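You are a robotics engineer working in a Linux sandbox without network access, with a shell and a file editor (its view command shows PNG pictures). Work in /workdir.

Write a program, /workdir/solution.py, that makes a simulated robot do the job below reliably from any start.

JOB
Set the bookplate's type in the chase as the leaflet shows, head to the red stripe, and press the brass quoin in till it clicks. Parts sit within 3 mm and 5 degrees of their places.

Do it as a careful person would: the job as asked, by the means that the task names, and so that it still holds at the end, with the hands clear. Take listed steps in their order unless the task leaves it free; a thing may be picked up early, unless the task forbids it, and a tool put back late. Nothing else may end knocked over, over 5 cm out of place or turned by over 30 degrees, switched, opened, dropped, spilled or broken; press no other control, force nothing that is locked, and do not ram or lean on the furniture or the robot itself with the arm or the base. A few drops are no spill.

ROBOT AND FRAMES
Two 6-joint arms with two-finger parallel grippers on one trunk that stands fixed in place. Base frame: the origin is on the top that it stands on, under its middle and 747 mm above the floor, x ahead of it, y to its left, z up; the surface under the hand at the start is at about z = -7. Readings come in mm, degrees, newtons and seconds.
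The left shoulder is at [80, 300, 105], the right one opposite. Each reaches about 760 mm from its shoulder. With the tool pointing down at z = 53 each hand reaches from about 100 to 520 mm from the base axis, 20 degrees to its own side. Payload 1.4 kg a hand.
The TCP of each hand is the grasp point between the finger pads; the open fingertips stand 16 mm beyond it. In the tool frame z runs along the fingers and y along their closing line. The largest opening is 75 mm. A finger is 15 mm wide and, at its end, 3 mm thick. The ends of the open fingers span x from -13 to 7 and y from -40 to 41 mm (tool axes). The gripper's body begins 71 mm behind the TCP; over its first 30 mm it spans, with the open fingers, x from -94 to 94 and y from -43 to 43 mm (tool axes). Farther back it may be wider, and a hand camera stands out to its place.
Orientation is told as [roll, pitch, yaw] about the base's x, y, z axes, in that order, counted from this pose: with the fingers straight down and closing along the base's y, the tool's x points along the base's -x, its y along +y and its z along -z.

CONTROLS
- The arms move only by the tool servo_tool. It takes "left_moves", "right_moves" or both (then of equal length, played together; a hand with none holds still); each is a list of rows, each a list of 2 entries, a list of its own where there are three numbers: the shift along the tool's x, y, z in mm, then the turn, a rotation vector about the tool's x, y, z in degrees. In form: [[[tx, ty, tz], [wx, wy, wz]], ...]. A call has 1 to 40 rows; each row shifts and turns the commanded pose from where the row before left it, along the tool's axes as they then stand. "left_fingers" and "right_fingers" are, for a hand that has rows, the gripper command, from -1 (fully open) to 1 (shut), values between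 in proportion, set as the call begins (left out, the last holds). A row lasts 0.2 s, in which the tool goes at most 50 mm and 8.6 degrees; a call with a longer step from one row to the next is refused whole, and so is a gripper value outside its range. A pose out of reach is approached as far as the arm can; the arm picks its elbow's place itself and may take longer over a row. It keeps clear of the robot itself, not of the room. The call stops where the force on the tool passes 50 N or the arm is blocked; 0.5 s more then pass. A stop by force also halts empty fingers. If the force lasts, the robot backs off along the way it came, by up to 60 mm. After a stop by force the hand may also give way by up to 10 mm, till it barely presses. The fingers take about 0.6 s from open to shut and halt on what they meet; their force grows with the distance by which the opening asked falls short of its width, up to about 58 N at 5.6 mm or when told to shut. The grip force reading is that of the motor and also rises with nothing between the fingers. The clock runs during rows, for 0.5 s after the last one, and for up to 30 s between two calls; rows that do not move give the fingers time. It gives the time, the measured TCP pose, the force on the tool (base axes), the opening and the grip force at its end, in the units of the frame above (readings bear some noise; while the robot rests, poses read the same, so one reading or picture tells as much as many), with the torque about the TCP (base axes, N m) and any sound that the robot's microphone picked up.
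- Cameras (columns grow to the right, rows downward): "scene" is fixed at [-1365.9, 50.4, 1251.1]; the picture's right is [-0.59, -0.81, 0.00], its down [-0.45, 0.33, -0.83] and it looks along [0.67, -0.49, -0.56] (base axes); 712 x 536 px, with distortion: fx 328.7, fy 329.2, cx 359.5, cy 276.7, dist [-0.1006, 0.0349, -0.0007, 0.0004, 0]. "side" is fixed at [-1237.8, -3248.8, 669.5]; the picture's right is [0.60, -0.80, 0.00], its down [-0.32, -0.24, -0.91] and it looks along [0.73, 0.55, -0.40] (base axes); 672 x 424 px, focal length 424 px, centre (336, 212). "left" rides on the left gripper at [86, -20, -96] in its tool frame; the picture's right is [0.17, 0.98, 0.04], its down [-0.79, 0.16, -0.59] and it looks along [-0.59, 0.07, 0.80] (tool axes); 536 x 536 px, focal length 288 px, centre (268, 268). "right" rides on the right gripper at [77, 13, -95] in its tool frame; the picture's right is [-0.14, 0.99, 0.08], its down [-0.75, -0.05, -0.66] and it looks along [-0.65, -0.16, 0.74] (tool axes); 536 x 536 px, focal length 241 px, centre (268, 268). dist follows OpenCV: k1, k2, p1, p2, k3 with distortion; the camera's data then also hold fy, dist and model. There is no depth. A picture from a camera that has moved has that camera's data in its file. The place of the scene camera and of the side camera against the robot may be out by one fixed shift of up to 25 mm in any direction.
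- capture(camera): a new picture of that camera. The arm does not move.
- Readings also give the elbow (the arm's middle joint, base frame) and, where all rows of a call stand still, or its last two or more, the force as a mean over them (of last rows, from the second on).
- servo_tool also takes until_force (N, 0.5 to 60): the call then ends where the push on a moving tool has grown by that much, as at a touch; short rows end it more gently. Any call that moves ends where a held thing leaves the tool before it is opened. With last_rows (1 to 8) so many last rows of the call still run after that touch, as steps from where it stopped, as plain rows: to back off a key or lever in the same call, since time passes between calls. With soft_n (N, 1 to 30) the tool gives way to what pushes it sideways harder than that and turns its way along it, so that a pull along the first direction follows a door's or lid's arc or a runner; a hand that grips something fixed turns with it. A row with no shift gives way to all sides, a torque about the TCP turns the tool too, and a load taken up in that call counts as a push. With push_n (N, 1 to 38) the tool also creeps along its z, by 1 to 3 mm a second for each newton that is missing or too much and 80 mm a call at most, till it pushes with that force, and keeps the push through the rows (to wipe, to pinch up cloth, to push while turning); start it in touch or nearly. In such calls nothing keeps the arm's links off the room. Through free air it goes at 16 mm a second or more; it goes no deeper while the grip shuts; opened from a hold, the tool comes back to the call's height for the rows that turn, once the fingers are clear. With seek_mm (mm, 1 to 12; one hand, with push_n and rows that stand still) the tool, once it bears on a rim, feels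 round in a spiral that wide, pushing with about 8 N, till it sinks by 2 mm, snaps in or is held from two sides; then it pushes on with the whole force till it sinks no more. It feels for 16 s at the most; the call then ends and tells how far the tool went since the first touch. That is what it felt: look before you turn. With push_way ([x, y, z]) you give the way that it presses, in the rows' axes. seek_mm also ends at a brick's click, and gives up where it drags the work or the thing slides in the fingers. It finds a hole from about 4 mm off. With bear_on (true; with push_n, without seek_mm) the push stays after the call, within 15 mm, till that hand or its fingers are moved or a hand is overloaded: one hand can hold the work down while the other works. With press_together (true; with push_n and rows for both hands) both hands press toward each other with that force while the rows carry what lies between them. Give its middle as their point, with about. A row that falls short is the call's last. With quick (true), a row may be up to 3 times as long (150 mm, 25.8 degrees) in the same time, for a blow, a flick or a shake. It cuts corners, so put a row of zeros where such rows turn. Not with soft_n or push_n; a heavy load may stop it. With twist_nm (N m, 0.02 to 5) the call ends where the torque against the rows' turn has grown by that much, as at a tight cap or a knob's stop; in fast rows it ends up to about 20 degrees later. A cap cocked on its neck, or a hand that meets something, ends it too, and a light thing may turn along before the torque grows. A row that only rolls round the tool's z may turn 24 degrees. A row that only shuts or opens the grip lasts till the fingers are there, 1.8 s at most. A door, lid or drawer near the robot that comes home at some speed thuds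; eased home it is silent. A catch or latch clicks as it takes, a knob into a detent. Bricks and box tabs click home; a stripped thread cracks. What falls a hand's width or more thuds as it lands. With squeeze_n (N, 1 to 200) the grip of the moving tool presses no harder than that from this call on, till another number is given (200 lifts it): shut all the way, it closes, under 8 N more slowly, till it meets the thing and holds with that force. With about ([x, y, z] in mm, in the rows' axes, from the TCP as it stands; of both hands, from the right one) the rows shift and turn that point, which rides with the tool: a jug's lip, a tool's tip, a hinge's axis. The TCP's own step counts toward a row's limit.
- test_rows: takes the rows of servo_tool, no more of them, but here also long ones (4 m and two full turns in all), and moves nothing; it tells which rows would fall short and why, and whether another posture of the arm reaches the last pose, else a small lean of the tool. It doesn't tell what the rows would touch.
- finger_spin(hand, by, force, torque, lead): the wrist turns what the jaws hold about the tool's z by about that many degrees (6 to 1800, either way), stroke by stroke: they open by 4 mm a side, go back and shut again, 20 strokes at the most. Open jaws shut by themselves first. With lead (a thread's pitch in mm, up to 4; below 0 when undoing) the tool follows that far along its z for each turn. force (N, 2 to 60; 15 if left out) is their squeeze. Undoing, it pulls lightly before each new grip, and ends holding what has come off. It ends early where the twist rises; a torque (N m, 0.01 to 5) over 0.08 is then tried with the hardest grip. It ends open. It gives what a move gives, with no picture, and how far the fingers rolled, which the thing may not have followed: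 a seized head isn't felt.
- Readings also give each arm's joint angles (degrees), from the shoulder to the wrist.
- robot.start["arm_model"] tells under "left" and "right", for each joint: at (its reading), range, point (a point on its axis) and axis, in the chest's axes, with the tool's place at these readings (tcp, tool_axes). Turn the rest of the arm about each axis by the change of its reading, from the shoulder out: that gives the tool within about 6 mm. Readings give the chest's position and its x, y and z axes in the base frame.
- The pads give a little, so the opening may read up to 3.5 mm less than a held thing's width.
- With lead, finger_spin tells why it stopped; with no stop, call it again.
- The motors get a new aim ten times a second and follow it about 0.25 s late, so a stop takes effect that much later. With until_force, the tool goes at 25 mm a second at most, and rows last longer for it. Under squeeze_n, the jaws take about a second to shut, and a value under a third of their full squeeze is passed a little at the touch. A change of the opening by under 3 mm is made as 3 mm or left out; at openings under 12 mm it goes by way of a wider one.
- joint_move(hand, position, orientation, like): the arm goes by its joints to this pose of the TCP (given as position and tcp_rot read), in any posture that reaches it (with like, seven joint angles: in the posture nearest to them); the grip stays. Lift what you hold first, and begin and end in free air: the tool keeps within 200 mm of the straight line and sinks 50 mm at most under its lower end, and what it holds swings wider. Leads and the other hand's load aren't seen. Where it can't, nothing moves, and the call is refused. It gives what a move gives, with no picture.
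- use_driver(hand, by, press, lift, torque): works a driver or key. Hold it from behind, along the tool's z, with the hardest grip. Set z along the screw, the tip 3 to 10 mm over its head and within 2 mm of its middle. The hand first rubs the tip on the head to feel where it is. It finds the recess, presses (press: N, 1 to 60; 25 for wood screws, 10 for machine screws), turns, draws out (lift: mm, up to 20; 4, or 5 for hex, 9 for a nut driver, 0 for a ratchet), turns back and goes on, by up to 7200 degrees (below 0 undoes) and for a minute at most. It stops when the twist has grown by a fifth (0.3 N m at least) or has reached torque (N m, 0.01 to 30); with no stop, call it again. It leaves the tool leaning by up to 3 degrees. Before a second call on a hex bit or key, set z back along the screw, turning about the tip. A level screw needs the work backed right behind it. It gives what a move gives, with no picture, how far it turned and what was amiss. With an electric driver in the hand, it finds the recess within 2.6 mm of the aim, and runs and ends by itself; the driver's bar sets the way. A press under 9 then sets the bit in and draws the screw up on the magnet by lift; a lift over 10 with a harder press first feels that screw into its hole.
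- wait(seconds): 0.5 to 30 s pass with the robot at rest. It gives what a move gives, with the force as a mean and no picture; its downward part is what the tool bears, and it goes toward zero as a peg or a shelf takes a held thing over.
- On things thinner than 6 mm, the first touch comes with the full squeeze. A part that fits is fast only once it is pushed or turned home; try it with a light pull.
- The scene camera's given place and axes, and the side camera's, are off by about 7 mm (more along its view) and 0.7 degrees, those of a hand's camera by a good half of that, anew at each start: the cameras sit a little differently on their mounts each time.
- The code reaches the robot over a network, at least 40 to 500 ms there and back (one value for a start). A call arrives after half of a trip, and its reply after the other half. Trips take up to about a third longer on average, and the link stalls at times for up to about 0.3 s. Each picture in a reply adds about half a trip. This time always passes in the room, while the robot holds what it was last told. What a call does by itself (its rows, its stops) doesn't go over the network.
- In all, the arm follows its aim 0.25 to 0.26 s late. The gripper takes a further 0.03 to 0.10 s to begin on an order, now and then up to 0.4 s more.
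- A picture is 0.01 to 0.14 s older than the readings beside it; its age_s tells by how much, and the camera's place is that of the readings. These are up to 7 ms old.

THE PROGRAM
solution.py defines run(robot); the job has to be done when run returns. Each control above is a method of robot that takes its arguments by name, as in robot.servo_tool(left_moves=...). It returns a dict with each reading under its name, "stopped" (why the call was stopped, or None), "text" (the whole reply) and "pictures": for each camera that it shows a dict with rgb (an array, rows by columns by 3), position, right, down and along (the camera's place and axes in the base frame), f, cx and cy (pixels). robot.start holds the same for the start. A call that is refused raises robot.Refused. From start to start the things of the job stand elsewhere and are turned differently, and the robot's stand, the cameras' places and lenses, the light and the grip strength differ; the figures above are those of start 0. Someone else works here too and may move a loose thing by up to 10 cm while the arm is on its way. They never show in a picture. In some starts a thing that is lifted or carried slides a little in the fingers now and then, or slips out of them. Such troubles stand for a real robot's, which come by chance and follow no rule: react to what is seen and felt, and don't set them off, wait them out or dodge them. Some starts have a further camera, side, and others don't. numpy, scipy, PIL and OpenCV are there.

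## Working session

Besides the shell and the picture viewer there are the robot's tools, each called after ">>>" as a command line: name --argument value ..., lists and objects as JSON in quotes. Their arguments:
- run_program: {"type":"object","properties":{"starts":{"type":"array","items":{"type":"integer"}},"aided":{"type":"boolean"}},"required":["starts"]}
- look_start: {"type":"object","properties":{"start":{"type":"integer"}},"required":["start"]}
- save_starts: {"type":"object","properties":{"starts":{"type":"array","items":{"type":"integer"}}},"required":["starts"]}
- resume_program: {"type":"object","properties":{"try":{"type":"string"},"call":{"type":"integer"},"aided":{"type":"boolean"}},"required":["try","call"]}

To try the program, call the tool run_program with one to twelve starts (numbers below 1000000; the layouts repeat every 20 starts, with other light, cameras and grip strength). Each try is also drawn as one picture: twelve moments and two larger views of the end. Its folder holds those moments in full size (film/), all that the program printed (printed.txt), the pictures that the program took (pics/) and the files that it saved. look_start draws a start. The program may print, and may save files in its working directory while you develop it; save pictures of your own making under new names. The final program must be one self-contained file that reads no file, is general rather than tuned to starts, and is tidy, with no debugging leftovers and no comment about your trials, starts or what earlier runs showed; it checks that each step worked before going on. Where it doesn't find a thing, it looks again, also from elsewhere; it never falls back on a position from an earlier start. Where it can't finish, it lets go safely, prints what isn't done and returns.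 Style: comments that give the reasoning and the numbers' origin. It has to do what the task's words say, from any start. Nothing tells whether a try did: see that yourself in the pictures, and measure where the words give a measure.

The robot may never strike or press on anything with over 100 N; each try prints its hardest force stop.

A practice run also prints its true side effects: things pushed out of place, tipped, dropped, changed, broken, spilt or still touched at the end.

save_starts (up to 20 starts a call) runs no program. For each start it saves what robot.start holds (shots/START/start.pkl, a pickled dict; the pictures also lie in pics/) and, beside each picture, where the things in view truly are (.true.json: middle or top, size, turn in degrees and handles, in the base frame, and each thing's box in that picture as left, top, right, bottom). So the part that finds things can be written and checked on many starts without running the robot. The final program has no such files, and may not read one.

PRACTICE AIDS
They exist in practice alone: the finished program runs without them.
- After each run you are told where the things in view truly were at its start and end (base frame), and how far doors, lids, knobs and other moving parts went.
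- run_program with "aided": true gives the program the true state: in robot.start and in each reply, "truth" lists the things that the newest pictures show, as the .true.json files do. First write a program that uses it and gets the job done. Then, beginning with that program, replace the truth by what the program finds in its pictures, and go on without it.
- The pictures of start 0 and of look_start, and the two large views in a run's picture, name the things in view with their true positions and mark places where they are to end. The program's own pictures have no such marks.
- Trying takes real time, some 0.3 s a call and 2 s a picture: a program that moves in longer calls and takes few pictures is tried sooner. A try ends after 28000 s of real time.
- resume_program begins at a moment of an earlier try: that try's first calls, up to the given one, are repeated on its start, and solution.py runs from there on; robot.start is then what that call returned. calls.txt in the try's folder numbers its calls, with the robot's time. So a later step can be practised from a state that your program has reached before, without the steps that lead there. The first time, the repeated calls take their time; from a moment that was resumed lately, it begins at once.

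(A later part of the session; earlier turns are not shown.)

```bash
cd /workdir/dev && cat src/30_edges.py src/40_hand.py
```

```text
# ======================================================================================
# Wire models and how they are fitted to a picture's edges
# ======================================================================================

class Shape:
    """Edges cut into short pieces, with the solid boxes that can hide them.

    A row of `pieces` holds five vectors: middle, half length, the normals of the two faces
    that meet there (seen if one of them is), and the way to the darker side (zero: unknown).
    """

    def __init__(self):
        self.pieces = np.zeros((0, 5, 3))
        self.boxes = np.zeros((0, 2, 3))

    def line(self, a, b, faces=((0, 0, 1), (0, 0, 1)), dark=(0, 0, 0), step=4.0):
        a, b = np.array(a, float), np.array(b, float)
        count = max(1, round(norm(b - a) / step))
        rows = np.zeros((count, 5, 3))
        rows[:, 0] = a + np.outer((np.arange(count) + 0.5) / count, b - a)
        rows[:, 1:] = (b - a) / count / 2, *faces, dark
        self.pieces = np.concatenate([self.pieces, rows])
        return self

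    def solid(self, low, high):
        self.boxes = np.concatenate([self.boxes, [[low, high]]])
        return self

    def box(self, low, high, step=4.0):
        ends, unit = np.array([low, high], float), np.eye(3)
        for along, (m, n) in itertools.product(range(3), itertools.product((0, 1), repeat=2)):
            i, j = (along + 1) % 3, (along + 2) % 3
            edge = ends.copy()
            edge[:, i], edge[:, j] = ends[m, i], ends[n, j]
            self.line(*edge, faces=(unit[i] * (2 * m - 1), unit[j] * (2 * n - 1)), step=step)
        return self.solid(low, high)

    def scaled(self, factor):
        other = Shape()
        other.pieces, other.boxes = self.pieces.copy(), self.boxes * factor
        other.pieces[:, :2] *= factor
        return other


def hidden_by(boxes, pose, points, eye):
    """Which points the boxes (in `pose`) hide from the eye. The boxes are shrunk by 0.2 mm
    so that they do not hide their own edges."""
    back = inv(pose)
    start = carry(back, points)[:, None]
    way = carry(back, eye) - start + 1e-9
    one, other = (boxes[:, 0] + 0.2 - start) / way, (boxes[:, 1] - 0.2 - start) / way
    enters, leaves = np.minimum(one, other).max(2), np.maximum(one, other).min(2)
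    return ((enters < leaves) & (leaves > 0) & (enters < 1)).any(1)


def visible_pieces(view, shape, pose, others=()):
    """The shape's pieces that this view shows; `others` are (shape, pose) that may hide them."""
    sight = carry(inv(pose), view.eye) - shape.pieces[:, 0]
    facing = np.einsum("nfk,nk->nf", shape.pieces[:, 2:4], sight) / norm(sight)[:, None]
    pieces = shape.pieces[facing.max(1) > 0.08]
    points = carry(pose, pieces[:, 0])
    seen = view.shows(points)
    for solid, place in ((shape, pose), *others):
        seen &= ~hidden_by(solid.boxes, place, points, view.eye)
    return pieces[seen]


def edge_candidates(view, pieces, pose, reach):
    """Across each piece, the four clearest edges within `reach` pixels.
    Gives the pieces' pixels, their normals, the edges' offsets and their clearness (0 to 1)."""
    middle = view.project(carry(pose, pieces[:, 0]))
    half = view.project(carry(pose, pieces[:, 0] + pieces[:, 1])) - middle
    normal = half[:, ::-1] * [1, -1] / np.maximum(norm(half), 1e-6)[:, None]
    across, along = np.arange(-reach - 2, reach + 2.1, 0.5), np.linspace(-0.8, 0.8, 5)
    spots = (middle[:, None, None] + along[:, None, None] * half[:, None, None]
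             + across[:, None] * normal[:, None, None])
    profile = sample(view.rgb, spots.reshape(len(pieces), -1, 2)).reshape(len(pieces), 5, -1, 3).mean(1)
    slope = 2 * ndimage.gaussian_filter1d(profile, 1.3, axis=1, order=1, mode="nearest")
    steepness = norm(slope) / np.sqrt(3)
    darker = np.sign(((view.project(carry(pose, pieces[:, 0] + pieces[:, 4])) - middle) * normal).sum(1))
    contrast = steepness / (profile.mean(2) + 25)
    # A slope of 1.5 % a pixel stands clear of the grain. Sharpening leaves weaker false
    # edges two pixels beside a strong one; the second factor takes those down.
    clear = contrast**2 / (contrast**2 + 0.015**2)
    clear *= (steepness / (ndimage.maximum_filter1d(steepness, 11, axis=1) + 1e-6)) ** 2
    clear *= slope.sum(2) * darker[:, None] <= 0
    before, here, after = steepness[:, :-2], steepness[:, 1:-1], steepness[:, 2:]
    clear = clear[:, 1:-1] * ((here > before) & (here >= after))
    offset = across[1:-1] + 0.25 * np.clip((after - before) / np.maximum(2 * here - before - after, 1e-6), -1, 1)
    best = np.argsort(-clear, axis=1)[:, :4]
    return middle, normal, np.take_along_axis(offset, best, 1), np.take_along_axis(clear, best, 1)


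class Fit:
    """A fitted pose and size factor, the share of the edge pieces that found an edge, and their number."""

    def __init__(self, pose, size, score, count):
        self.pose, self.size, self.score, self.count = pose, size, score, count


def fit_edges(views, shape, guess, spread, reach=4.0, others=()):
    """Fit a shape's pose to the edges in one or more views.

    `spread` tells how far the guess may be out: shifts and turns in the shape's own axes,
    then the size (0.01 is 1 %). Each piece is drawn to all edges near it, the more the
    nearer, within a window that narrows; so a wrong edge beside the right one does no harm.
    """
    spread = np.maximum(np.asarray(spread, float), 1e-5)
    state, score, count = np.zeros(7), 0.0, 0

    def posed(vector):
        return guess @ from_vector(vector) @ np.diag([1 + vector[6]] * 3 + [1])

    for window in (reach, min(reach, 2.0)):
        pose, found = posed(state), []
        for view in views:
            pieces = visible_pieces(view, shape, pose, others)
            if len(pieces):
                middle, normal, offset, clear = edge_candidates(view, pieces, pose, window)
                slopes = [((view.project(carry(posed(state + 1e-3 * unit), pieces[:, 0])) - middle) * normal).sum(1)
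                          for unit in np.eye(7)]
                found.append((np.transpose(slopes) * 1e3, offset, clear))
        if not found:
            return Fit(guess, 1.0, 0.0, 0)
        slopes, offset, clear = (np.concatenate(column) for column in zip(*found))
        step = np.zeros(7)
        for width in np.geomspace(0.6 * window, 0.45, 12):
            pull = clear * np.exp(-0.5 * ((offset - (slopes @ step)[:, None]) / width) ** 2)
            pull /= (pull.sum(1, keepdims=True) + 0.25) * width**2  # 0.25: the odds that the edge is not there
            step = np.linalg.solve((slopes.T * pull.sum(1)) @ slopes + np.diag(spread**-2.0),
                                   slopes.T @ (pull * offset).sum(1) - state / spread**2)
        state = state + step
        hits = (clear * np.exp(-0.5 * ((offset - (slopes @ step)[:, None]) / 0.7) ** 2)).max(1)
        score, count = hits.mean(), len(hits)
    return Fit(guess @ from_vector(state), 1 + state[6], score, count)


def edge_field(rgb, blur, knee):
    """Edges as vectors of twice their normal's angle, so that light-to-dark and dark-to-light
    add up. Their length levels off at 1 beyond a slope of `knee` (share of the brightness a pixel)."""
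    levels = cv2.GaussianBlur(np.log(rgb.astype(np.float32) + 20), (0, 0), blur)
    gx, gy = cv2.Sobel(levels, -1, 1, 0) / 8, cv2.Sobel(levels, -1, 0, 1) / 8
    xx, yy, xy = (gx * gx).mean(2), (gy * gy).mean(2), (gx * gy).mean(2)
    return np.dstack([xx - yy, 2 * xy]) / np.sqrt((xx + yy + 1e-9) * (xx + yy + knee**2))[..., None]


def search_edges(views, shape, guess, spans, others=()):
    """Of the poses round a guess, the one whose edges match the views best. `spans` tells how far
    to go each way: shifts (in steps of 1 mm) and turns (of 1.5 mm at the shape's ends), in its own axes."""
    shown = [(view, pieces) for view in views if len(pieces := visible_pieces(view, shape, guess, others)) > 5]
    steps = np.repeat([1.0, np.degrees(1.5 / abs(shape.pieces[:, 0]).max())], 3)
    ticks = [np.arange(-n, n + 1) * step for n, step in zip(np.ceil(spans / steps), steps)]
    shifts = np.array(list(itertools.product(*ticks[:3]))) @ guess[:3, :3].T
    best = (0.0, guess)
    for turns in itertools.product(*ticks[3:]):
        pose = guess @ from_vector((0, 0, 0) + turns)
        match = -0.05 * norm(shifts)  # where the edges leave it open, stay near the guess
        for view, pieces in shown:
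            points = carry(pose, pieces[:, 0])
            along = view.project(points + pieces[:, 1] @ pose[:3, :3].T) - view.project(points)
            twice = 2 * np.arctan2(along[:, 0], -along[:, 1])
            found = sample(view.edges, view.project(points + shifts[:, None]))
            match += (found * np.c_[np.cos(twice), np.sin(twice)]).sum((1, 2))
        if match.max() > best[0]:
            best = (match.max(), shift(*shifts[match.argmax()]) @ pose)
    return best[1]


# ======================================================================================
# The hand as its own camera sees it
# ======================================================================================

# A finger's outline, traced in pictures of the hand and scaled by touching the mat: tool x,
# distance outward from half the opening, tool z. It runs from the far edge round the tip
# and up the back.
TIP = 16.0
FINGER = np.array([[-42.9, 1.5, -29.2], [-6.4, -0.1, 13.4], [5.5, 0.2, TIP], [6.4, 2.8, TIP],
                   [6.9, 7.7, -12.6], [6.8, 24.5, -52.2], [6.8, 25.5, -62.2]])
FULL_OPENING = 75.0


def on_finger(points, which, opening):
    return (np.asarray(points, float) + [0, opening / 2, 0]) * [1, which, 1]


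def find_mount(views, told_mount):
    """Where the camera truly sits on the hand. Its given place is some mm out, so it is
    shifted till the fingers' outline lies on the edges that stay put through all the views."""
    still_edges = np.median([edge_field(view.rgb, 0.8, 0.08) for view in views], axis=0)
    outline = Shape()
    for which in (-1, 1):
        for a, b in itertools.pairwise(on_finger(FINGER, which, FULL_OPENING)):
            outline.line(a, b, step=1.5)
    camera = copy.copy(views[0])
    camera.pose = told_mount
    for span, blur in ((10.0, 1.5), (1.2, 0.6)):
        points = outline.pieces[:, 0]
        along = camera.project(points + outline.pieces[:, 1]) - camera.project(points)
        twice = 2 * np.arctan2(along[:, 0], -along[:, 1])
        steps = np.linspace(-span, span, 31)
        shifts = np.array(list(itertools.product(steps, steps, 1.8 * steps))) @ told_mount[:3, :3].T
        found = sample(cv2.GaussianBlur(still_edges, (0, 0), blur), camera.project(points - shifts[:, None]))
        agreement = (found * np.c_[np.cos(twice), np.sin(twice)]).sum((1, 2))
        camera.pose = shift(*shifts[agreement.argmax()]) @ camera.pose
    return camera.pose


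def sight_past_hand(view, mount, opening):
    """Mask of the pixels that neither the fingers nor the gripper's body cover."""
    lower = np.r_[FINGER[1:5], [[-28, 0, -12], [-28, 7, -12], [7, 0, -12]]]
    upper = np.r_[FINGER[4:], lower[-3:], [FINGER[0], [7, 2, -62], [-74, 2, -62], [-74, 25, -62]]]
    solids = [on_finger(part, which, opening) for part in (lower, upper) for which in (-1, 1)]
    half = max(52, opening / 2 + 26)
    solids.append(list(itertools.product((8, -94), (-half, half), (-63, -103))))
    solids.append(list(itertools.product((-10, -80), (-35, 35), (-100, -150))))
    mask = np.ones(view.rgb.shape[:2], np.uint8)
    for solid in solids:
        pixels = view.project(carry(view.pose @ inv(mount), solid))
        cv2.fillConvexPoly(mask, cv2.convexHull(np.round(pixels).astype(np.int32)), 0)
    return cv2.erode(mask, np.ones((5, 5), np.uint8))


# ======================================================================================
# What the arms' readings truly mean
# ======================================================================================

class ArmModel:
    """Turns joint readings into the hand's true pose. It is fitted to all the places at
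    which the hand's camera has located itself on the mat."""

    # How far each unknown may be from zero: the foot's place, the zeros of the six joints, the
    # give of joints 2 to 5 (degrees per N m), the play of joints 4 and 5, the fingers' seat.
    SPREAD = np.array([10.0] * 3 + [3] * 6 + [0.3, 0.3, 1, 1] + [0.4] * 2 + [1.5] * 3 + [0.25] * 2)
    # What the fitted model leaves unexplained, in mm and degrees; mostly play in the wrist.
    SCATTER = np.array([1.0, 1.0, 0.6, 0.3, 0.3, 0.2])

    def __init__(self, side):
        self.side = side
        self.values = np.zeros(len(self.SPREAD))
        self.joints, self.poses = [], []

    def pose(self, joints, values=None):
        values = self.values if values is None else values
        torque = gravity_torque(self.side, joints)
        true = np.add(joints, values[3:9])
        true[..., 1:5] += values[9:13] * torque
        true[..., 3:5] += values[13:15] * np.tanh(torque[..., 2:] / 0.2)
        return shift(*values[:3]) @ forward(self.side, true) @ from_vector(np.r_[values[15:], 0])

    def posture(self, pose):
        """Joint readings at which the hand truly has this pose (or these poses)."""
        aim = pose
        for _ in range(4):
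            aim = aim @ inv(self.pose(inverse(self.side, aim))) @ pose
        return inverse(self.side, aim)

    def misses(self, values, joints, poses):
        """Shifts and turns, in the world's axes, from the model's poses to measured ones."""
        own = self.pose(joints, values)
        turns = Rotation.from_matrix(poses[:, :3, :3] @ own[:, :3, :3].transpose(0, 2, 1))
        return np.c_[poses[:, :3, 3] - own[:, :3, 3], turns.as_rotvec(degrees=True)]

    def cost(self, values, misses):
        """Residuals for least squares; the arcsinh keeps a stray view from weighing much."""
        return np.r_[np.arcsinh(misses / self.SCATTER).ravel(), values / self.SPREAD]

    def learn(self, joints, poses, rounds=3):
        self.joints += joints
        self.poses += poses
        joints, poses = np.array(self.joints), np.array(self.poses)
        self.values = least_squares(lambda values: self.cost(values, self.misses(values, joints, poses)),
                                    self.values, x_scale=self.SPREAD, max_nfev=rounds).x


def count_cells(model, views, mount):
    """Each view tells its place on the grid only within a cell. This finds the whole cells that
    make one arm's views agree with its readings. It gives the grid's pose as this arm has
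    it and the views that agree, and leaves their poses in the grid's axes."""
    located = []
    for view in views:
        start = search_grid(view, view.pose)
        if start is not None:
            pose, support = refine_on_grid(view, start, trust=(10, 2))
            if support > GRID_SUPPORT:
                located.append((view, pose, yaw_of(view.pose @ inv(pose))))
    if len(located) < 3:
        raise Trouble("the mat's grid cannot be made out")
    views, cameras, yaws = zip(*located)
    joints, hands = np.array([view.joints for view in views]), np.array(cameras) @ inv(mount)

    def in_cells(unknown):
        grid = turn(2, unknown[2]) @ shift(*unknown[:2])
        misses = model.misses(unknown[3:], joints, grid @ hands)
        return misses[:, :2] @ grid[:2, :2] / GRID_PITCH, misses[:, 2:]

    def cost(unknown, sideways):
        cells, rest = in_cells(unknown)
        # The grid's pose stands in for the foot's x, y and turn, so those are held at zero.
        return np.r_[model.cost(unknown[3:], np.c_[sideways * wrap(cells, 1) * GRID_PITCH, rest]),
                     unknown[[3, 4, 6]] * 10, unknown[:2] / 1e3]

    # Heights and angles first: they are not ambiguous, and they take out most of the error.
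    unknown = least_squares(cost, np.r_[0, 0, np.median(yaws), model.values], args=(0,)).x
    unknown[:2] -= np.angle(np.exp(2j * np.pi * in_cells(unknown)[0]).sum(0)) / (2 * np.pi) * GRID_PITCH
    unknown = least_squares(cost, unknown, args=(1,)).x
    agreeing = []
    for view, camera, cells, rest in zip(views, cameras, *in_cells(unknown)):
        if norm(np.r_[wrap(cells, 1) * GRID_PITCH, rest[0]]) < 6 and norm(rest[1:]) < 2:
            view.pose = shift(*-np.round(cells) * GRID_PITCH) @ camera
            agreeing.append(view)
    return turn(2, unknown[2]) @ shift(*unknown[:2]), agreeing
```

```bash
cd /workdir/dev && cat src/50_arm.py src/60_parts.py
```

```text
# ======================================================================================
# Moving an arm and looking through its camera
# ======================================================================================

GRID_SUPPORT = 150  # pixels of line, each way, that make a view's place certain
SWING_PLAY = 0.165  # degrees by which the arm trails its first motor, either way; no weight takes up that play
PARKED = np.array([20.0, -25, 112, 85, 0, 0])  # the left arm drawn in and aside, its hand high over its own foot


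class Arm:
    """One arm. `aim` and `read` are poses as the robot reckons them; `pose` is the true one."""

    def __init__(self, robot, side):
        self.robot, self.side = robot, side
        self.model = ArmModel(side)
        self.fix = np.eye(4)  # what the last picture showed beyond the model
        self.heard, self.swing = "", 0.0
        self.take(robot.start)
        self.aim = self.read
        self.first_view = self.as_view(robot.start["pictures"][side])
        self.mount = inv(self.read) @ self.first_view.told_pose
        self.tint, self.grid = np.zeros(2), np.eye(4)

    def take(self, reply):
        roll, pitch, yaw = reply[self.side + "_tcp_rot"]
        self.read = flat(*reply[self.side + "_position"], yaw) @ turn(1, pitch) @ turn(0, roll) @ TOOL_DOWN
        self.joints = inverse(self.side, self.read)  # finer than the joint readings' tenth of a degree
        self.joints[0] = self.trail(self.joints[0])
        self.opening = reply[self.side + "_opening"]

    def mirrored(self, postures):
        """Postures given for the left arm, as this arm takes them."""
        return postures * SIDE[self.side] ** np.array([1, 0, 0, 0, 1, 1])

    def trail(self, motor):
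        self.swing = np.clip(self.swing, motor - SWING_PLAY, motor + SWING_PLAY)
        return self.swing

    @property
    def pose(self):
        return self.model.pose(self.joints) @ self.fix

    @property
    def lag(self):
        """From the hand to its aim, in the world's axes. The arm is soft, so this is what it
        presses with: about 2 N a mm. It is much steadier than the force reading."""
        return self.aim[:3, 3] - self.read[:3, 3]

    def follow(self, aims, opening=None, slack=8.0, **options):
        """Run through the aims, a row each. The hand may end `slack` mm from the last one."""
        if opening is not None:
            options[self.side + "_fingers"] = float(np.clip(1 - 2 * opening / FULL_OPENING, -1, 1))
        for first in range(0, len(aims), 40):
            steps = [to_vector(inv(a) @ b) for a, b in itertools.pairwise([self.aim, *aims[first:first + 40]])]
            options[self.side + "_moves"] = np.reshape(steps, (-1, 2, 3)).tolist()
            try:
                reply = self.robot.servo_tool(**options)
            except self.robot.Refused as refusal:
                raise Trouble(f"a move was refused: {refusal}")
            for aim in aims[first:first + 40][:-2]:
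                self.trail(inverse(self.side, aim)[0])
            self.take(reply)
            self.heard += reply["text"].lower()
            self.aim = aims[first:first + 40][-1]
            mm, degrees = apart(self.aim, self.read)
            if reply["stopped"] or mm > slack or degrees > slack / 3:
                say('short', mm, degrees, inverse(self.side, self.aim), self.joints, [l for l in reply['text'].splitlines() if not l.startswith(('left', 'right', 'chest', 'time'))])  #D
                self.aim = self.read  # after a move that fell short the robot goes on from where it is
                raise Trouble(f"the {self.side} arm fell short: {reply['stopped']}")

    def fingers(self, opening, slack=8.0):
        self.follow([self.aim] * 4, opening, slack)

    def travel(self, postures, opening=None):
        """Go through postures, straight in the joints."""
        fine = np.concatenate([np.linspace(a, b, 2 + int(norm(b - a)))
                               for a, b in itertools.pairwise([inverse(self.side, self.aim), *postures])])
        aims = [self.aim]
        for pose in forward(self.side, fine):
            if max(np.divide(apart(aims[-1], pose), (26, 6))) > 1:  # with a fine step more, within a row's limit
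                aims.append(pose)
        self.fix = np.eye(4)
        self.follow(aims[1:] + [pose, pose], opening)
        # The robot never tells its own aim. In free air the hand scatters round it, so this closes in on it.
        self.aim = self.aim @ from_vector(0.3 * to_vector(inv(self.aim) @ self.read))

    def reading_for(self, pose):
        joints = self.model.posture(pose @ inv(self.fix))
        if joint_room(joints) < 0:
            raise Trouble(f"a pose is out of the {self.side} arm's reach")
        joints[0] += np.clip(5 * (joints[0] - self.swing), -SWING_PLAY, SWING_PLAY)
        return forward(self.side, joints)

    def move(self, pose, step=12.0, slack=8.0, exact=False):
        """Go straight to a true pose, `step` mm a row. The joints stick; to be `exact`, the aim is
        then moved on by most of what is missing, till the hand is within 0.7 mm."""
        goal = self.reading_for(pose)
        self.follow(between(self.aim, goal, step, step / 2.5) + [goal], slack=slack)
        for _ in range(4 if exact else 0):
            missing = goal[:3, 3] - self.read[:3, 3]
            if norm(missing) < 0.9:
                break
            self.follow([shift(*0.4 * missing) @ self.aim], slack=slack)

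    def lift(self, height):
        """Straight up as far as the joints allow, whatever state the arm is in."""
        joints = np.clip(inverse(self.side, shift(z=height) @ self.read), *JOINT_RANGE.T)
        self.follow(between(self.aim, forward(self.side, joints), 6, 3), slack=40)
        self.aim = self.read

    def as_view(self, picture):
        view = View(picture)
        view.joints, view.opening = self.joints, self.opening
        return view

    def snap(self):
        return self.as_view(self.robot.capture(camera=self.side)["pictures"][self.side])

    def prepare(self, view):
        view.pose, view.tint = self.model.pose(view.joints) @ self.mount, self.tint
        view.open_sight = sight_past_hand(view, self.mount, view.opening)

    def locate(self, view):
        """Place a view on the grid, if it shows enough of it and that fits the readings."""
        self.prepare(view)
        expected = inv(self.grid) @ view.pose
        pose, support = refine_on_grid(view, expected, trust=(3, 0.7))
        if support < 4 * GRID_SUPPORT and (start := search_grid(view, expected)) is not None:
            pose, support = max((pose, support), refine_on_grid(view, start, trust=(10, 2)), key=lambda r: r[1])
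        mm, degrees = apart(pose, expected)
        if support > GRID_SUPPORT and mm < 22 and degrees < 4:
            view.pose, view.on_grid = self.grid @ pose, True

    def look(self):
        """A new picture, which also tells where the hand truly is."""
        view = self.snap()
        self.locate(view)
        if view.on_grid:
            hand = view.pose @ inv(self.mount)
            if norm(np.array(self.model.joints) - self.joints).min() > 6:
                self.model.learn([self.joints], [hand])
            self.fix = inv(self.model.pose(self.joints)) @ hand
        view.pose = self.pose @ self.mount
        return view


def sharpness(view, points):
    """A weight for how well a view resolves level points: about 1 from 300 mm straight above."""
    return (view.eye[2] * 300**2 / norm(points - view.eye) ** 3) ** 2


def from_above(views, points, values):
    """Mean of the views' `values` at the points, weighted by how well each view shows them."""
    total = weights = 0.0
    for view in views:
        weight = view.shows(points) * sharpness(view, points)
        total, weights = total + weight * sample(values(view), view.project(points)), weights + weight
    return total / (weights + 1e-4)


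def warmth(view):
    """How much more orange than the mat each pixel is, 0 to 1: wood and brass stand out."""
    return np.clip((hue(view.rgb) - np.float32(view.tint)).sum(2), 0, 1)


def calibrate(arms, surveys):
    """From each arm's survey views: its camera's seat and tint, the grid's pose, the arm's model."""
    grids, groups = [], []
    for arm, views in zip(arms, surveys):
        arm.mount = find_mount(views, arm.mount)
        arm.tint = np.median(np.concatenate([view.piece_hues[view.pieces[:, 0, 1] < view.centre[1]] for view in views
                                             if view.pose[1, 2] * SIDE[arm.side] < 0.3]), axis=0)
        for view in views:
            arm.prepare(view)
        grid, agreeing = count_cells(arm.model, views, arm.mount)
        grids.append(grid)
        groups.append(agreeing)
    # The arms can disagree by half a cell, so what both see between them decides on the cell.
    x, y = np.mgrid[50:550:4, -300:300:4]
    spots = carry(inv(grids[0]), np.dstack([x, y, 0 * x + 12]))
    first = from_above(groups[0], spots, warmth)
    nearest = np.round((carry(inv(grids[0]), [300, 0, 0]) - carry(inv(grids[1]), [300, 0, 0]))[:2] / GRID_PITCH)

    def likeness(offset):
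        pair = first, from_above(groups[1], spots - np.r_[offset, 0], warmth)
        return np.multiply(*(image - cv2.GaussianBlur(image, (0, 0), 6) for image in pair)).sum()

    offset = max(((nearest + cells) * GRID_PITCH for cells in itertools.product((-1, 0, 1), repeat=2)), key=likeness)
    grid = shift(z=GRID_HEIGHT) @ grids[0] @ from_vector(to_vector(inv(grids[0]) @ grids[1] @ shift(*-offset)) / 2)
    for arm, views, agreeing, own in zip(arms, surveys, groups, (grid, grid @ shift(*offset))):
        arm.grid = grid
        arm.model.learn([view.joints for view in agreeing],
                        [own @ view.pose @ inv(arm.mount) for view in agreeing], rounds=40)
        for view in views:
            arm.locate(view)


# ======================================================================================
# The parts. All sizes were measured by fitting these models to pictures of the things,
# and hold for a chase of 188 mm; the whole set scales with the chase.
# A part's axes, and the chase's: x along the line, y to the head, z up from its underside.
# ======================================================================================

BLOCK_LENGTH, BLOCK_HEIGHT, INK_HEIGHT = 34.2, 21.55, 23.5
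# Each block's width and the outline of its mirrored letter (ink to the right of the way;
# holes after a bar). F and P are not in the bookplate; they are known so as to be left alone.
BLOCKS = {
    "star": (37.5, "0,17.1 2.2,5.2 8.7,8.7 5.2,2.2 17.2,0 5.2,-2.2 8.7,-8.7 2.2,-5.2 0,-17.1 -2.2,-5.2 "
                   "-8.7,-8.7 -5.2,-2.2 -17.2,0 -5.2,2.2 -8.7,8.7 -2.2,5.2"),
    "E": (24.1, "-10.5,15 10.4,15 10.3,8.4 8.1,8.4 8.1,-8.4 10.3,-8.4 10.4,-15 -10.4,-15 -10.4,-2.2 -5.6,-2.2 "
                "-5.1,-8.5 0.5,-8.6 0.5,-3.1 -3.5,-3.1 -3.5,3.6 0.5,3.6 0.5,8.6 -5.1,8.5 -5.6,3.1 -10.5,3.1"),
    "X": (27.1, "-10.9,15 -2.6,15 -2.6,8.7 -3.6,8.6 -1.9,4.1 0.6,8.6 -0.3,8.5 -0.4,15 11.4,15 11.3,8.4 9.5,8.4 "
                "4.9,1.1 10.1,-8.5 11.8,-8.4 11.9,-15 2.8,-15 2.9,-8.7 4.7,-8.6 2.1,-3.2 -1.1,-8.7 0.6,-8.8 "
                "0.7,-15 -12,-15 -11.8,-8.5 -10.1,-8.4 -4.7,0.3 -9,8.4 -10.8,8.4"),
    "L": (22.6, "-3.1,15 9.6,15 9.4,8.5 7.5,8.5 7.5,-8.4 9.4,-8.4 9.6,-15 -9.6,-15 -9.6,-1.5 -5.1,-1.5 "
                "-4.5,-8.5 0,-8.5 0,8.5 -3,8.5"),
    "I": (14.1, "-5.5,15 5.5,15 5.4,8.4 3.4,8.4 3.4,-8.4 5.4,-8.4 5.5,-15 -5.5,-15 -5.4,-8.4 -3.4,-8.4 "
                "-3.4,8.4 -5.4,8.4"),
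    "B": (25.6, "11.2,15 11,8.4 8.9,8.4 8.9,-8.5 11,-8.5 11.2,-15 -3.1,-15 -7.7,-13.9 -10.5,-10.7 -11.2,-6 "
                "-10.3,-2.1 -8.2,0.5 -10.1,3 -10.9,7 -10,11.2 -7.3,14 -3,15 "
                "| -1.7,8.6 -3.1,6.9 -3.1,4.8 -1.7,3.1 1.5,3 1.5,8.6 "
                "| -1.9,-2.5 -3.6,-4.3 -3.5,-6.8 -1.9,-8.6 1.5,-8.7 1.5,-2.4"),
    "R": (28.6, "12.7,15 12.6,8.5 10.3,8.5 10.3,-8.5 12.7,-8.5 12.8,-15 0.4,-15 0.5,-8.4 2.4,-8.4 2.4,-3 "
                "-0.5,-3.1 -1.6,-4.9 -1.9,-11 -3.3,-13.9 -6,-15 -12.8,-15 -12.7,-8.5 -10.1,-8.5 -9.6,-3.2 "
                "-7.8,0 -10.1,2.8 -11,7 -9.9,11.4 -6.9,14.1 -3.1,15 "
                "| -1,8.6 -2.6,6.9 -2.7,4.5 -1.2,2.6 2.4,2.4 2.4,8.7"),
    "S": (21.2, "-8.5,14.4 -5.1,14.3 -4.6,12.4 -1.5,14.4 2,15.1 5.9,13.8 8.2,10.8 9.2,6.5 8.8,1.9 6.9,-1.8 "
                "3.4,-3.7 -1.1,-5.2 -2.4,-7.3 -1.1,-9.6 2.1,-9 4.6,-5 8.9,-4.7 8.9,-14.4 5.5,-14.4 4.9,-12.4 "
                "1.9,-14.4 -1.6,-15.1 -5.7,-14 -8.3,-10.8 -9.1,-6 -8.5,-1.2 -6.5,2.2 -2.8,4 1.2,5.5 2.4,7.5 "
                "1.2,9.5 -1.7,9 -4,5.4 -8.5,5"),
    "F": (20.0, "-8.3,15 8.3,15 8.3,8.3 6.4,8.3 6.4,-8.5 8.3,-8.5 8.3,-15 -2.8,-15 -2.8,-8.5 0.4,-8.5 0.4,-3.2 "
                "-2.6,-3.2 -2.6,3.5 0.4,3.5 0.4,8.4 -4.3,8.4 -4.3,2.4 -8.3,2.4"),
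    "P": (30.0, "13.4,15 13.4,8.3 10.6,8.3 10.6,-8.5 13.4,-8.5 13.4,-15 -3.6,-15 -3.6,-8.5 1.5,-8.5 1.5,-4.2 "
                "-4.5,-3.8 -9.8,-1.8 -12.5,1.5 -13.3,5.7 -12.3,10 -9.3,13.3 -4,15 "
                "| -2,8.3 -4,6.5 -4,4.2 -2,2.4 1.6,2.1 1.6,8.5"),
}
# The forme as the leaflet shows it from above, stripe at the top, in the order of its steps.
FORME = [["star", "X", "E", "star"], ["reglet"], ["S", "I", "R", "B", "I", "L"], ["bar"], ["quoin"]]


def corners(low, high):
    return np.array(list(itertools.product(*zip(low, high))), float)


def centred(width, length, height, bottom=0.0):
    return np.array([[-width / 2, -length / 2, bottom], [width / 2, length / 2, height]])


class Kind:
    """A sort of part at this start's size: its edges with and without the letter, its bounds, and the
    box that it is held by."""

    def __init__(self, name, body, scale, ink=()):
        shape = copy.deepcopy(body)
        top = (shape.pieces[:, 0, 2] > BLOCK_HEIGHT - 0.1) & bool(ink)
        shape.pieces[top, 4, :2] = shape.pieces[top, 2:4, :2].sum(1)  # a block's top is lighter than what is round it
        for outline in ink:
            for a, b in zip(outline, np.roll(outline, -1, axis=0)):
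                # The letter's flanks are dark too, so on the near side its outline lies at their foot.
                inward = np.array([b[1] - a[1], a[0] - b[0], 0]) / norm(b - a)
                for height, facing in ((BLOCK_HEIGHT, -inward), (INK_HEIGHT, inward + [0, 0, 0.2])):
                    shape.line([*a, height], [*b, height], (facing, facing), inward, step=3)
        self.name, self.body, self.shape = name, body.scaled(scale), shape.scaled(scale)
        self.bounds = np.array([self.shape.pieces[:, 0].min(0), self.shape.pieces[:, 0].max(0)])
        self.size = self.bounds[1] - self.bounds[0]
        self.handle = self.shape.boxes[-1]
        self.ink = [outline * scale for outline in ink]
        self.either_way = name in ("star", "I", "reglet", "bar", "quoin")  # the same after a half turn

    def seated(self, pose):
        """Turned as in this pose, but centred over the origin and resting on z = 0."""
        points = carry(pose, corners(*self.bounds))
        return shift(*-points.mean(0)[:2], -points[:, 2].min()) @ pose

    def rests(self):
        """The ways in which it can lie, upright first; the others are half turns of these."""
        return [self.seated(pose) for pose in (np.eye(4), turn(0, 90), turn(1, 90))[:3 if self.ink else 2]]

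    def half_turns(self, pose):
        """This pose, and those with the same outline in which the letter or the tab points another way."""
        middle = shift(*self.body.boxes[0].mean(0))
        axes = (0, 1, 2) if self.ink else (1,) if self.name == "quoin" else ()
        poses = [pose] + [pose @ middle @ turn(axis, 180) @ inv(middle) for axis in axes]
        lowest = [carry(way, corners(*self.bounds))[:, 2].min() for way in poses]
        return [shift(z=lowest[0] - low) @ way for way, low in zip(poses, lowest)]

    @functools.cache
    def face(self, step):
        """Points over a block's top and a rim round it, and how light they should look."""
        half = np.ceil((self.size[:2] / 2 + 1.5) / step).astype(int)
        x, y = np.meshgrid(*((np.arange(-n, n) + 0.5) * step for n in half))
        fine = np.full((8 * len(x), 8 * len(x.T)), 0.3, np.float32)
        for outlines, level in (([corners(*self.bounds)[[0, 2, 6, 4], :2]], 1), (self.ink, 0)):
            cv2.fillPoly(fine, [np.int32((outline / step + half) * 8) for outline in outlines], level)
        picture = cv2.resize(cv2.GaussianBlur(fine, (0, 0), 4), x.shape[::-1], interpolation=cv2.INTER_AREA)
        return np.dstack([x, y, 0 * x + self.size[2] - 1]), picture  # halfway up the letter


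def make_block(name, scale):
    width, text = BLOCKS[name]
    ink = [np.array([point.split(",") for point in outline.split()], float) for outline in text.split("|")]
    return Kind(name, Shape().box(*centred(width, BLOCK_LENGTH, BLOCK_HEIGHT), step=3), scale, ink)


def make_kinds(scale):
    kinds = {name: make_block(name, scale) for name in BLOCKS}
    for name, thickness in (("reglet", 9.0), ("bar", 17.1)):
        kinds[name] = Kind(name, Shape().box(*centred(126.2, thickness, 20.1)), scale)
    # The quoin's body tapers over its lowest 5 mm; on it stands a tab to hold it by.
    quoin, profile = Shape(), np.array([[-6.1, 0], [-8.1, 5], [-8.1, 20.1], [8.1, 20.1], [8.1, 5], [6.1, 0]])
    sides = np.roll(profile, -1, axis=0) - profile
    normals = np.c_[np.zeros(6), -sides[:, 1], sides[:, 0]] / norm(sides)[:, None]
    for i, (point, side) in enumerate(zip(profile, sides)):
        if i not in (1, 4):
            quoin.line([-35.1, *point], [35.1, *point], normals[[i - 1, i]])
        for end in (-1, 1):
            quoin.line([35.1 * end, *point], [35.1 * end, *point + side], (normals[i], (end, 0, 0)), step=3)
    quoin.solid(*centred(70.2, 16.2, 20.1, bottom=4)).box(*centred(28, 7.8, 34.2, bottom=20.1), step=3)
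    kinds["quoin"] = Kind("quoin", quoin, scale)
    return kinds


class Chase:
    """A frame on a plate. At its foot two shoulders leave a pocket for the quoin."""

    def __init__(self, pose=np.eye(4), scale=1.0):
        self.pose, self.scale = pose, scale
        floor, rim, wall, head, shoulder, pocket = 11.15, 23.05, 64.1, 56.15, -44.0, 36.25
        self.floor, self.rim, self.wall, self.head, self.shoulder = scale * np.array([floor, rim, wall, head, shoulder])
        shape = Shape().box(*centred(187.6, 171.7, floor), step=6).box(*centred(171.3, 155.4, rim, floor), step=6)
        shape.boxes = shape.boxes[:1]
        right = np.array([[pocket, -head], [pocket, shoulder], [wall, shoulder], [wall, head]])
        inside = np.r_[right, right[::-1] * [-1, 1]]
        for a, b in zip(inside, np.roll(inside, -1, axis=0)):
            inward = np.r_[a[1] - b[1], b[0] - a[0], 0] / norm(b - a)
            shape.line([*a, rim], [*b, rim], ((0, 0, 1), inward), step=5)
            shape.line([*a, floor], [*b, floor], (inward, inward), step=6)
        self.stripe = np.array([[-30.3, 60.85, rim], [30.3, 60.85, rim], [30.3, 73.4, rim], [-30.3, 73.4, rim]])
        for a, b in zip(self.stripe, np.roll(self.stripe, -1, axis=0)):
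            shape.line(a, b)
        for sign, solid in itertools.product((-1, 1), ([[0, head, 0], [85.6, 77.7, rim]],
                                                       [[0, -head, 0], [85.6, -77.7, rim]],
                                                       [[wall, -head, 0], [85.6, head, rim]],
                                                       [[pocket, -head, 0], [wall, shoulder, rim]])):
            shape.solid(*np.sort(np.multiply(solid, [sign, 1, 1]), axis=0))
        self.shape, self.stripe = shape.scaled(scale), self.stripe * scale
        self.type_top = (floor + INK_HEIGHT) * scale

    def covers(self, point, margin=0.0):
        return (abs(carry(inv(self.pose), point)[..., :2]) < self.shape.boxes[0, 1, :2] + margin).all(-1)


class Thing:
    """A part as last seen, and how well the picture matched it."""

    def __init__(self, kind, pose, score):
        self.kind, self.pose, self.score = kind, pose, score

    @property
    def shape(self):
        return self.kind.shape

    @property
    def middle(self):
        return carry(self.pose, self.kind.bounds.mean(0))

    @property
    def corners(self):
        return carry(self.pose, corners(*self.kind.bounds))

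    def distance_to(self, points):
        local = carry(inv(self.pose), points)
        return norm(local - np.clip(local, *self.kind.bounds))
```

```bash
cd /workdir/dev && cat src/70_find.py src/75_stock.py
```

```text
# ======================================================================================
# Finding things in pictures
# ======================================================================================

BENCH = np.array([[-60.0, -580.0], [720.0, 660.0]])  # the corners of what the arms can reach


def around(point, radius):
    return np.asarray(point)[:2] + [[-radius], [radius]]


def level_grid(area, step, height):
    x, y = np.mgrid[area[0, 0]:area[1, 0]:step, area[0, 1]:area[1, 1]:step]
    return np.dstack([x, y, 0 * x + height])


def best_views(views, points, count):
    """The views that show the points best: most of them, large, and from above."""
    def worth(view):
        return view.shows(points).mean() ** 4 * view.eye[2] / norm(view.eye - points.mean(0)) ** 3

    return sorted((view for view in views if view.shows(points).mean() > 0.3), key=worth)[:-count - 1:-1]


def fit_lying(views, shape, guess, others=(), reach=4.0):
    """Fit something that lies on a level surface: it can only slide and turn about the upright."""
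    upright = abs(guess[2, :3]) > 0.7
    return fit_edges(views, shape, guess, np.r_[3.0 * ~upright, 4.0 * upright, 0], reach, others)


def refit_lying(views, shape, guess, mm, degrees, others=()):
    """As fit_lying, from a guess that may be out by so much."""
    upright = abs(guess[2, :3]) > 0.7
    guess = search_edges(views, shape, guess, np.r_[mm * ~upright, degrees * upright], others)
    return fit_lying(views, shape, guess, others, reach=3)


def outline_candidates(views, shape, rest, area, floor, count, allowed=lambda point: True):
    """Poses at which the top edges of a shape, lying as `rest`, match the views' edges best.
    All views are laid onto the level of that top, where only edges of that height agree."""
    middles, halves = carry(rest, shape.pieces[:, 0]), shape.pieces[:, 1] @ rest[:3, :3].T
    top = middles[:, 2] > middles[:, 2].max() - 1.1
    middles, halves, height = middles[top, :2] @ [1, 1j], halves[top, :2] @ [1, 1j], middles[top, 2].mean()
    step = 2.0 if np.ptp(area, axis=0).max() > 400 else 1.0
    points = level_grid(area, step, floor + height)
    edges, weights = np.zeros(points.shape[:2]), 1e-6
    for view in views if step > 1 else best_views(views, points[::8, ::8].reshape(-1, 3), 5):
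        weight = cv2.erode(view.shows(points).astype(np.float32), np.ones((5, 5))) * sharpness(view, points)
        field = edge_field(sample(view.rgb, view.project(points)), 0.7, 0.06)
        edges, weights = edges + weight * (field @ np.complex64([1, -1j])), weights + weight
    size = [fft.next_fast_len(n) for n in points.shape[:2]]
    spectrum = fft.fft2(ndimage.gaussian_filter(np.complex64(edges / weights), 0.6), size)
    dots = (middles[:, None] + halves[:, None] * [-0.67, 0, 0.67]).ravel() / step
    twice = np.repeat(halves**2 / abs(halves), 3)
    best, best_yaw = np.zeros(size), np.zeros(size)
    for yaw in np.arange(0, 360, 3 if abs(middles).max() > 40 else 6):
        spin, pattern = np.exp(1j * np.radians(yaw)), np.zeros(size, np.complex64)
        at = np.round(dots * spin)
        np.add.at(pattern, (at.real.astype(int), at.imag.astype(int)), twice * spin**2)
        match = fft.ifft2(spectrum * fft.fft2(pattern).conj()).real
        best_yaw[match > best] = yaw
        best = np.maximum(best, match)
    peaks = np.argwhere((best == ndimage.maximum_filter(best, int(16 / step))) & (best > 0))
    spots = area[0] + step * peaks[np.argsort(-best[tuple(peaks.T)])]
    spots = itertools.islice((spot for spot in spots if allowed(np.r_[spot, floor + 8])), count)
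    return [flat(*spot, floor, best_yaw[tuple(np.int32((spot - area[0]) / step + 0.5))]) @ rest for spot in spots]


def hue_at(views, points):
    """The hue of these points against the mat's, as the best views of them have it."""
    found = [hue(sample(view.rgb, view.project(points)[None]))[0][view.shows(points)] - view.tint
             for view in best_views(views, points, 3)]
    return np.concatenate(found).mean(0) if found else np.zeros(2)


def find_chase(views, area=BENCH, scales=(0.94, 1.0, 1.06)):
    found = []
    for scale in scales:
        model = Chase(scale=scale)
        guesses = outline_candidates(views, model.shape, np.eye(4), area, 0.0, 2)
        for guess in guesses + [guess @ turn(2, 180) for guess in guesses]:
            shown = best_views(views, carry(guess, model.shape.pieces[:, 0]), 6)
            fit = fit_edges(shown, model.shape, guess, [3, 3, 0, 0, 0, 3, 0.03], reach=6)
            chase = Chase(fit.pose, scale * fit.size)
            if hue_at(views, carry(chase.pose, (chase.stripe + chase.stripe.mean(0)) / 2))[0] > 0.2:
                found.append((fit.score, chase))
    score, chase = max(found, key=lambda pair: pair[0], default=(0, None))
    if score < 0.45:
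        raise Trouble("the chase was not found")
    return chase


def face_match(view, kind, pose, others=()):
    """How like its letter a block's face looks (a correlation; 0 if it is hidden or turned away)."""
    points, expected = kind.face(round(np.clip(0.9 * norm(view.eye - pose[:3, 3]) / view.focal, 0.5, 1.5), 1))
    points = carry(pose, points)
    seen = view.shows(points)
    for shape, place in others:
        seen &= ~hidden_by(shape.boxes, place, points.reshape(-1, 3), view.eye).reshape(seen.shape)
    if seen.mean() < 0.4 or (view.eye - points[0, 0]) @ pose[:3, 2] < 0.2 * norm(view.eye - points[0, 0]):
        return 0.0
    found, expected = sample(view.yellow, view.project(points))[seen], expected[seen]
    faint = 0.05 * found.mean() + 1  # a pattern as faint as the mat's ruling does not count
    return float(np.cov(found, expected)[0, 1] / (np.hypot(found.std(), faint) * expected.std() + 1e-6))


def read_block(view, kinds, spot, radius, floor=0.0, others=()):
    """The upright block near a spot, as the kind and pose that match best."""
    step = round(np.clip(norm(view.eye - spot) / view.focal, 0.8, 1.3), 1)
    half = int((radius + 22) / step)
    x, y = np.meshgrid(*[(np.arange(-half, half) + 0.5) * step] * 2)
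    patch = np.dstack([x, y, 0 * x + kinds[0].size[2] - 1])
    image = cv2.GaussianBlur(view.yellow, (0, 0), 0.5)
    guesses = []
    for yaw in range(0, 360, 8):
        frame = flat(*spot[:2], floor, yaw)
        picture = sample(image, view.project(carry(frame, patch)))
        for kind in kinds:
            match = cv2.matchTemplate(picture, kind.face(step)[1], cv2.TM_CCOEFF_NORMED)
            offsets = (np.dstack(np.indices(match.shape)[::-1]) - np.array(match.shape[::-1]) // 2) * step
            peak = np.unravel_index(np.where(norm(offsets) <= radius, match, -1).argmax(), match.shape)
            guesses.append(Thing(kind, frame @ shift(*offsets[peak]), match[peak]))
    tried = []
    for guess in sorted(guesses, key=lambda thing: -thing.score):
        if len(tried) < 5 and not any(t.kind is guess.kind and apart(t.pose, guess.pose)[1] < 20 for t in tried):
            pose = fit_lying([view], guess.shape, guess.pose, others, reach=3).pose
            tried.append(Thing(guess.kind, pose, face_match(view, guess.kind, pose, others)))
    return max(tried, key=lambda thing: thing.score)


def contrast(view):
    """How much the brightness changes round each pixel: a letter stands out even on the wooden bench."""
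    return cv2.morphologyEx(np.log(np.float32(view.rgb[..., 1]) + 20), cv2.MORPH_GRADIENT, np.ones((5, 5)))


def patches(views, area, feature, known):
    """The middles of the patches of about a block's size in which a feature stands out, the clearest
    first. The `known` things (shape, pose) are blotted out."""
    def blotted(view):
        image = feature(view)
        for shape, pose in known:
            points = carry(pose, shape.pieces[:, 0])
            if view.shows(points).any():
                hull = cv2.convexHull(np.int32(view.project(points)))
                cv2.polylines(cv2.fillConvexPoly(image, hull, 0), [hull], True, 0, 7)
        return image

    points = level_grid(area, 3.0, 15.0)
    level = np.float32(from_above(views, points, blotted) + 0 * points[..., 0])
    # Whatever goes on for 90 mm in some direction is the ground, not a block.
    rods = [cv2.line(np.zeros((31, 31), np.uint8), *np.int32(15.5 + np.outer([15, -15], way[:2, 0])), 1)
            for way in turn(2, np.arange(0, 180, 10))]
    level -= np.max([cv2.morphologyEx(level, cv2.MORPH_OPEN, rod) for rod in rods], axis=0)
    level = cv2.GaussianBlur(level, (0, 0), 3.5)
    peaks = (level == ndimage.maximum_filter(level, 7)) & (level > 0.06)
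    return points[peaks][np.argsort(-level[peaks])]


def best_way(views, kind, guess, others):
    """A lying part, fitted by its body's edges from a guess and from that guess's half turns.
    Where a block's face is in view, its letter has to bear the pose out."""
    found = []
    for pose in kind.half_turns(guess):
        fit = fit_lying(views, kind.body, pose, others)
        faces = [match - 0.4 for view in views if kind.ink and (match := face_match(view, kind, fit.pose, others))]
        score = fit.score * fit.count / (fit.count + 15) + 0.3 * np.mean(faces or 0)
        found.append(Thing(kind, fit.pose, score + 0.02 * (pose is guess)))
        if fit.score < 0.3 and kind.ink:
            break
    return max(found, key=lambda thing: thing.score)


def find_plain(views, kind, area, floor, others, allowed):
    """Likely poses of a part that lies on a level, any way up."""
    count = int(np.clip(np.ptp(area, axis=0).max() / 40, 2, 25))
    return [best_way(best_views(views, carry(guess, corners(*kind.bounds)), 4), kind, guess, others)
            for rest in kind.rests() for guess in outline_candidates(views, kind.body, rest, area, floor, count, allowed)]


# ======================================================================================
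# Keeping track of what is where
# ======================================================================================

def nearest_way(pose, other):
    """The pose or its half turn, whichever is nearer to the other."""
    return min(pose, pose @ turn(2, 180), key=lambda way: apart(way, other)[1])


class Slot:
    """A place in the forme (its middle on the floor, in the chase's axes) and the part that is set there."""

    def __init__(self, kind, line, place, closes_line):
        self.kind, self.line, self.place, self.closes_line = kind, line, np.array(place), closes_line
        self.thing = None


class Stock:
    """The chase and the parts as last seen: loose, held, or set in their slots."""

    def __init__(self, views):
        self.chase = find_chase(views)
        self.kinds = make_kinds(self.chase.scale)
        # The spare letters vary in size by themselves.
        self.letters = [self.kinds[name] for name in BLOCKS]
        self.letters += [make_block(name, size * self.chase.scale) for name in "FP" for size in (0.9, 1.1)]
        self.slots, self.loose, self.held = [], [], None
        self.lumps = []  # where something wooden lies that could not be read
        y = self.chase.head
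        for line, names in enumerate(FORME):
            sizes = np.array([self.kinds[name].size for name in names])
            xs = np.cumsum(sizes[:, 0]) - sizes[:, 0] / 2 - sizes[:, 0].sum() / 2
            self.slots += [Slot(self.kinds[name], line, [x, y - sizes[0, 1] / 2, self.chase.floor], x == xs[-1])
                           for name, x in zip(names, xs)]
            y -= sizes[0, 1]
        self.add_new(views, BENCH)

    @property
    def filled(self):
        return [slot for slot in self.slots if slot.thing]

    @property
    def lying(self):
        return self.loose + [slot.thing for slot in self.filled]

    @property
    def missing(self):
        """The kinds of which fewer are known than the forme needs."""
        known = collections.Counter(thing.kind for thing in self.lying + [self.held] if thing)
        return list(collections.Counter(slot.kind for slot in self.slots) - known)

    def screens(self, but=None):
        """What may hide something else from a camera."""
        return [(thing.shape, thing.pose) for thing in self.lying + [self.chase, self.held] if thing not in (but, None)]

    def is_new(self, point, margin=4.0):
        """True if nothing known takes up this point."""
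        local, boxes = carry(inv(self.chase.pose), point), self.chase.shape.boxes
        in_chase = ((local > boxes[:, 0]) & (local < boxes[:, 1])).all(1).any()
        return not in_chase and all(thing.distance_to(point) > margin for thing in self.lying)

    def offset(self, slot, pose=None):
        """Shift and turn of a pose (or of the slot's part) from the slot's place, in the chase's axes."""
        local = shift(*-slot.place) @ inv(self.chase.pose) @ (slot.thing.pose if pose is None else pose)
        return to_vector(nearest_way(local, np.eye(4)))

    def extent(self, slots):
        """The corners of the set parts' common bounds, in the chase's axes."""
        points = carry(inv(self.chase.pose), np.concatenate([slot.thing.corners for slot in slots]))
        return points.min(0), points.max(0)

    # ---------------------------------------------------------------- close to where it was

    def see_loose(self, view, thing):
        kind, others = thing.kind, self.screens(but=thing)
        if kind.ink and thing.pose[2, 2] > 0.999:
            found = read_block(view, self.letters, thing.middle, 15, thing.pose[2, 3], others)
        else:
            found = best_way([view], kind, refit_lying([view], kind.body, thing.pose, 10, 8, others).pose, others)
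        say('see', kind.name, view.on_grid, to_vector(inv(thing.pose) @ found.pose).round(1), found.score)  #D
        if found.score < 0.48 or found.kind is not kind:
            self.loose.remove(thing)
            raise Trouble(f"the {kind.name} is not where it was")
        thing.pose = nearest_way(found.pose, thing.pose) if kind.either_way else found.pose

    def strangers(self, view, spot, radius):
        """Note wooden things near a spot that were not known. True if there are any."""
        spots = [other for other in patches([view], around(spot, radius + 40), warmth, self.screens())
                 if norm((other - spot)[:2]) < radius and self.is_new(other, 12)
                 and all(norm(other - lump) > 25 for lump in self.lumps)]
        if spots: say('strangers', spots)  #D
        self.lumps += spots
        return bool(spots)

    def move_chase(self, pose):
        for slot in self.filled:
            slot.thing.pose = pose @ inv(self.chase.pose) @ slot.thing.pose
        self.chase.pose = pose

    def see_chase(self, view):
        chase, others = self.chase, self.screens(but=self.chase)
        guess = flat(*chase.pose[:2, 3], 0, yaw_of(chase.pose))
        guess = search_edges([view], chase.shape, guess, np.array([10, 10, 0, 0, 0, 4]), others)
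        fit = fit_edges([view], chase.shape, guess, [3, 3, 1, 0.4, 0.4, 2, 0], others=others)
        if apart(chase.pose, fit.pose)[0] > 1.2 or fit.score < 0.5 or not view.on_grid: say('  chase', view.on_grid, to_vector(inv(chase.pose) @ fit.pose).round(1), fit.score)  #D
        if fit.score < 0.35:
            raise Trouble("the chase is not where it was")
        self.move_chase(fit.pose)

    def see_set(self, views, slots):
        """Fit set parts anew, as far as the views show them. Gives the slots whose parts are not there."""
        astray = []
        for slot in slots[::-1]:
            thing = slot.thing
            fit = refit_lying(views, thing.shape, thing.pose, [3, 9, 0], 4, self.screens(but=thing))
            thing.score = fit.score * (fit.count > 0.15 * len(thing.shape.pieces))  #D
            if fit.count > 0.15 * len(thing.shape.pieces):
                if fit.score > 0.3:
                    thing.pose = fit.pose
                else:
                    astray.append(slot)
        say('  forme', ' '.join('%s %.1f %.1f %.0f (%.1f)' % (s.kind.name, *self.offset(s)[[0, 1, 5]], s.thing.score) for s in slots if s.thing))  #D
        return astray

    # ---------------------------------------------------------------- anywhere in an area

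    def is_gone(self, views, thing, shape):
        fit = fit_lying(views, shape, thing.pose, self.screens(but=thing), reach=3)
        return fit.count > 0.3 * len(shape.pieces) and fit.score < 0.35

    def update(self, views, spot, radius):
        """Bring everything round a spot up to date."""
        chase, area = self.chase, np.clip(around(spot, radius), *BENCH)
        if chase.covers(spot, radius) and self.is_gone(views, chase, chase.shape):
            self.move_chase(find_chase(views, around(chase.pose[:, 3], 260), [chase.scale]).pose)
        gone = [thing for thing in self.loose if norm(thing.middle - spot) < radius
                and self.is_gone(best_views(views, thing.corners, 3), thing, thing.kind.body)]
        say('gone', [thing.kind.name for thing in gone])  #D
        self.loose = [thing for thing in self.loose if thing not in gone]
        places = []
        if chase.covers(spot, 60):
            for slot in self.see_set(best_views(views, carry(chase.pose, chase.stripe), 3), self.filled):
                slot.thing = None
            places = [(around(chase.pose[:, 3], 130), level) for level in (chase.floor, chase.rim, chase.type_top)]
        self.add_new(views, area, places)
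        for slot, thing in itertools.product(self.slots, self.loose):
            if not slot.thing and thing.kind is slot.kind and (abs(self.offset(slot, thing.pose)) < [3, 12, 3, 5, 5, 5]).all():
                self.loose.remove(thing)
                slot.thing = thing

    def add_new(self, views, area, places=()):
        """Read the upright blocks that are not known yet, then look for whatever is still missing:
        on the mat, and in the further `places` (area, level)."""
        spots = patches(views, area, warmth, self.screens())
        self.read(views, spots)
        if any(kind.ink for kind in self.missing):
            self.read(views, patches(views, area, contrast, self.screens()))
        for kind in sorted(self.missing, key=lambda kind: bool(kind.ink)):
            areas = [around(spot, 50) for spot in spots if self.is_new(spot, 12)] if kind.ink else [area]
            self.seek(views, kind, [(area, 0.0) for area in areas] + list(places))
        self.lumps = [spot for spot in self.lumps if (np.clip(spot[:2], *area) != spot[:2]).any()]
        self.lumps += [spot for spot in spots if self.is_new(spot, 12)]
        say('stock', self.chase.scale, ' '.join('%s:%.2f%s' % (b.kind.name, b.score, '' if b.pose[2, 2] > .9 else '~') for b in self.loose if b.score < .8 or b.pose[2, 2] < .9), 'missing', [k.name for k in self.missing], 'lumps', len(self.lumps))  #D

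    def read(self, views, spots):
        reads = [read_block(view, self.letters, spot, 20) for spot in spots if self.is_new(spot)
                 for view in best_views(views, spot + corners(*centred(36, 36, 8)), 2)]
        for block in sorted(reads, key=lambda block: -block.score):
            if block.score > 0.72 and self.is_new(block.middle, 6):
                self.loose.append(block)

    def seek(self, views, kind, places):
        """Look for a part, lying any way up, in these areas at these levels."""
        found = [thing for area, floor in places for thing in find_plain(views, kind, area, floor, self.screens(), self.is_new)]
        for thing in found:
            # Wood and brass are mostly warmer than what is round them; the bar is as grey as the mat.
            inner, outer = (hue_at(views, thing.middle + share * (thing.corners - thing.middle)) for share in (0.3, [2, 2, 0]))
            thing.score += np.clip(0.3 * (inner - outer).sum() - 0.04, -0.05, 0.05) * (-1 if kind.name == "bar" else 1)
        self.loose += sorted((thing for thing in found if thing.score > 0.5), key=lambda thing: thing.score)[-1:]
```

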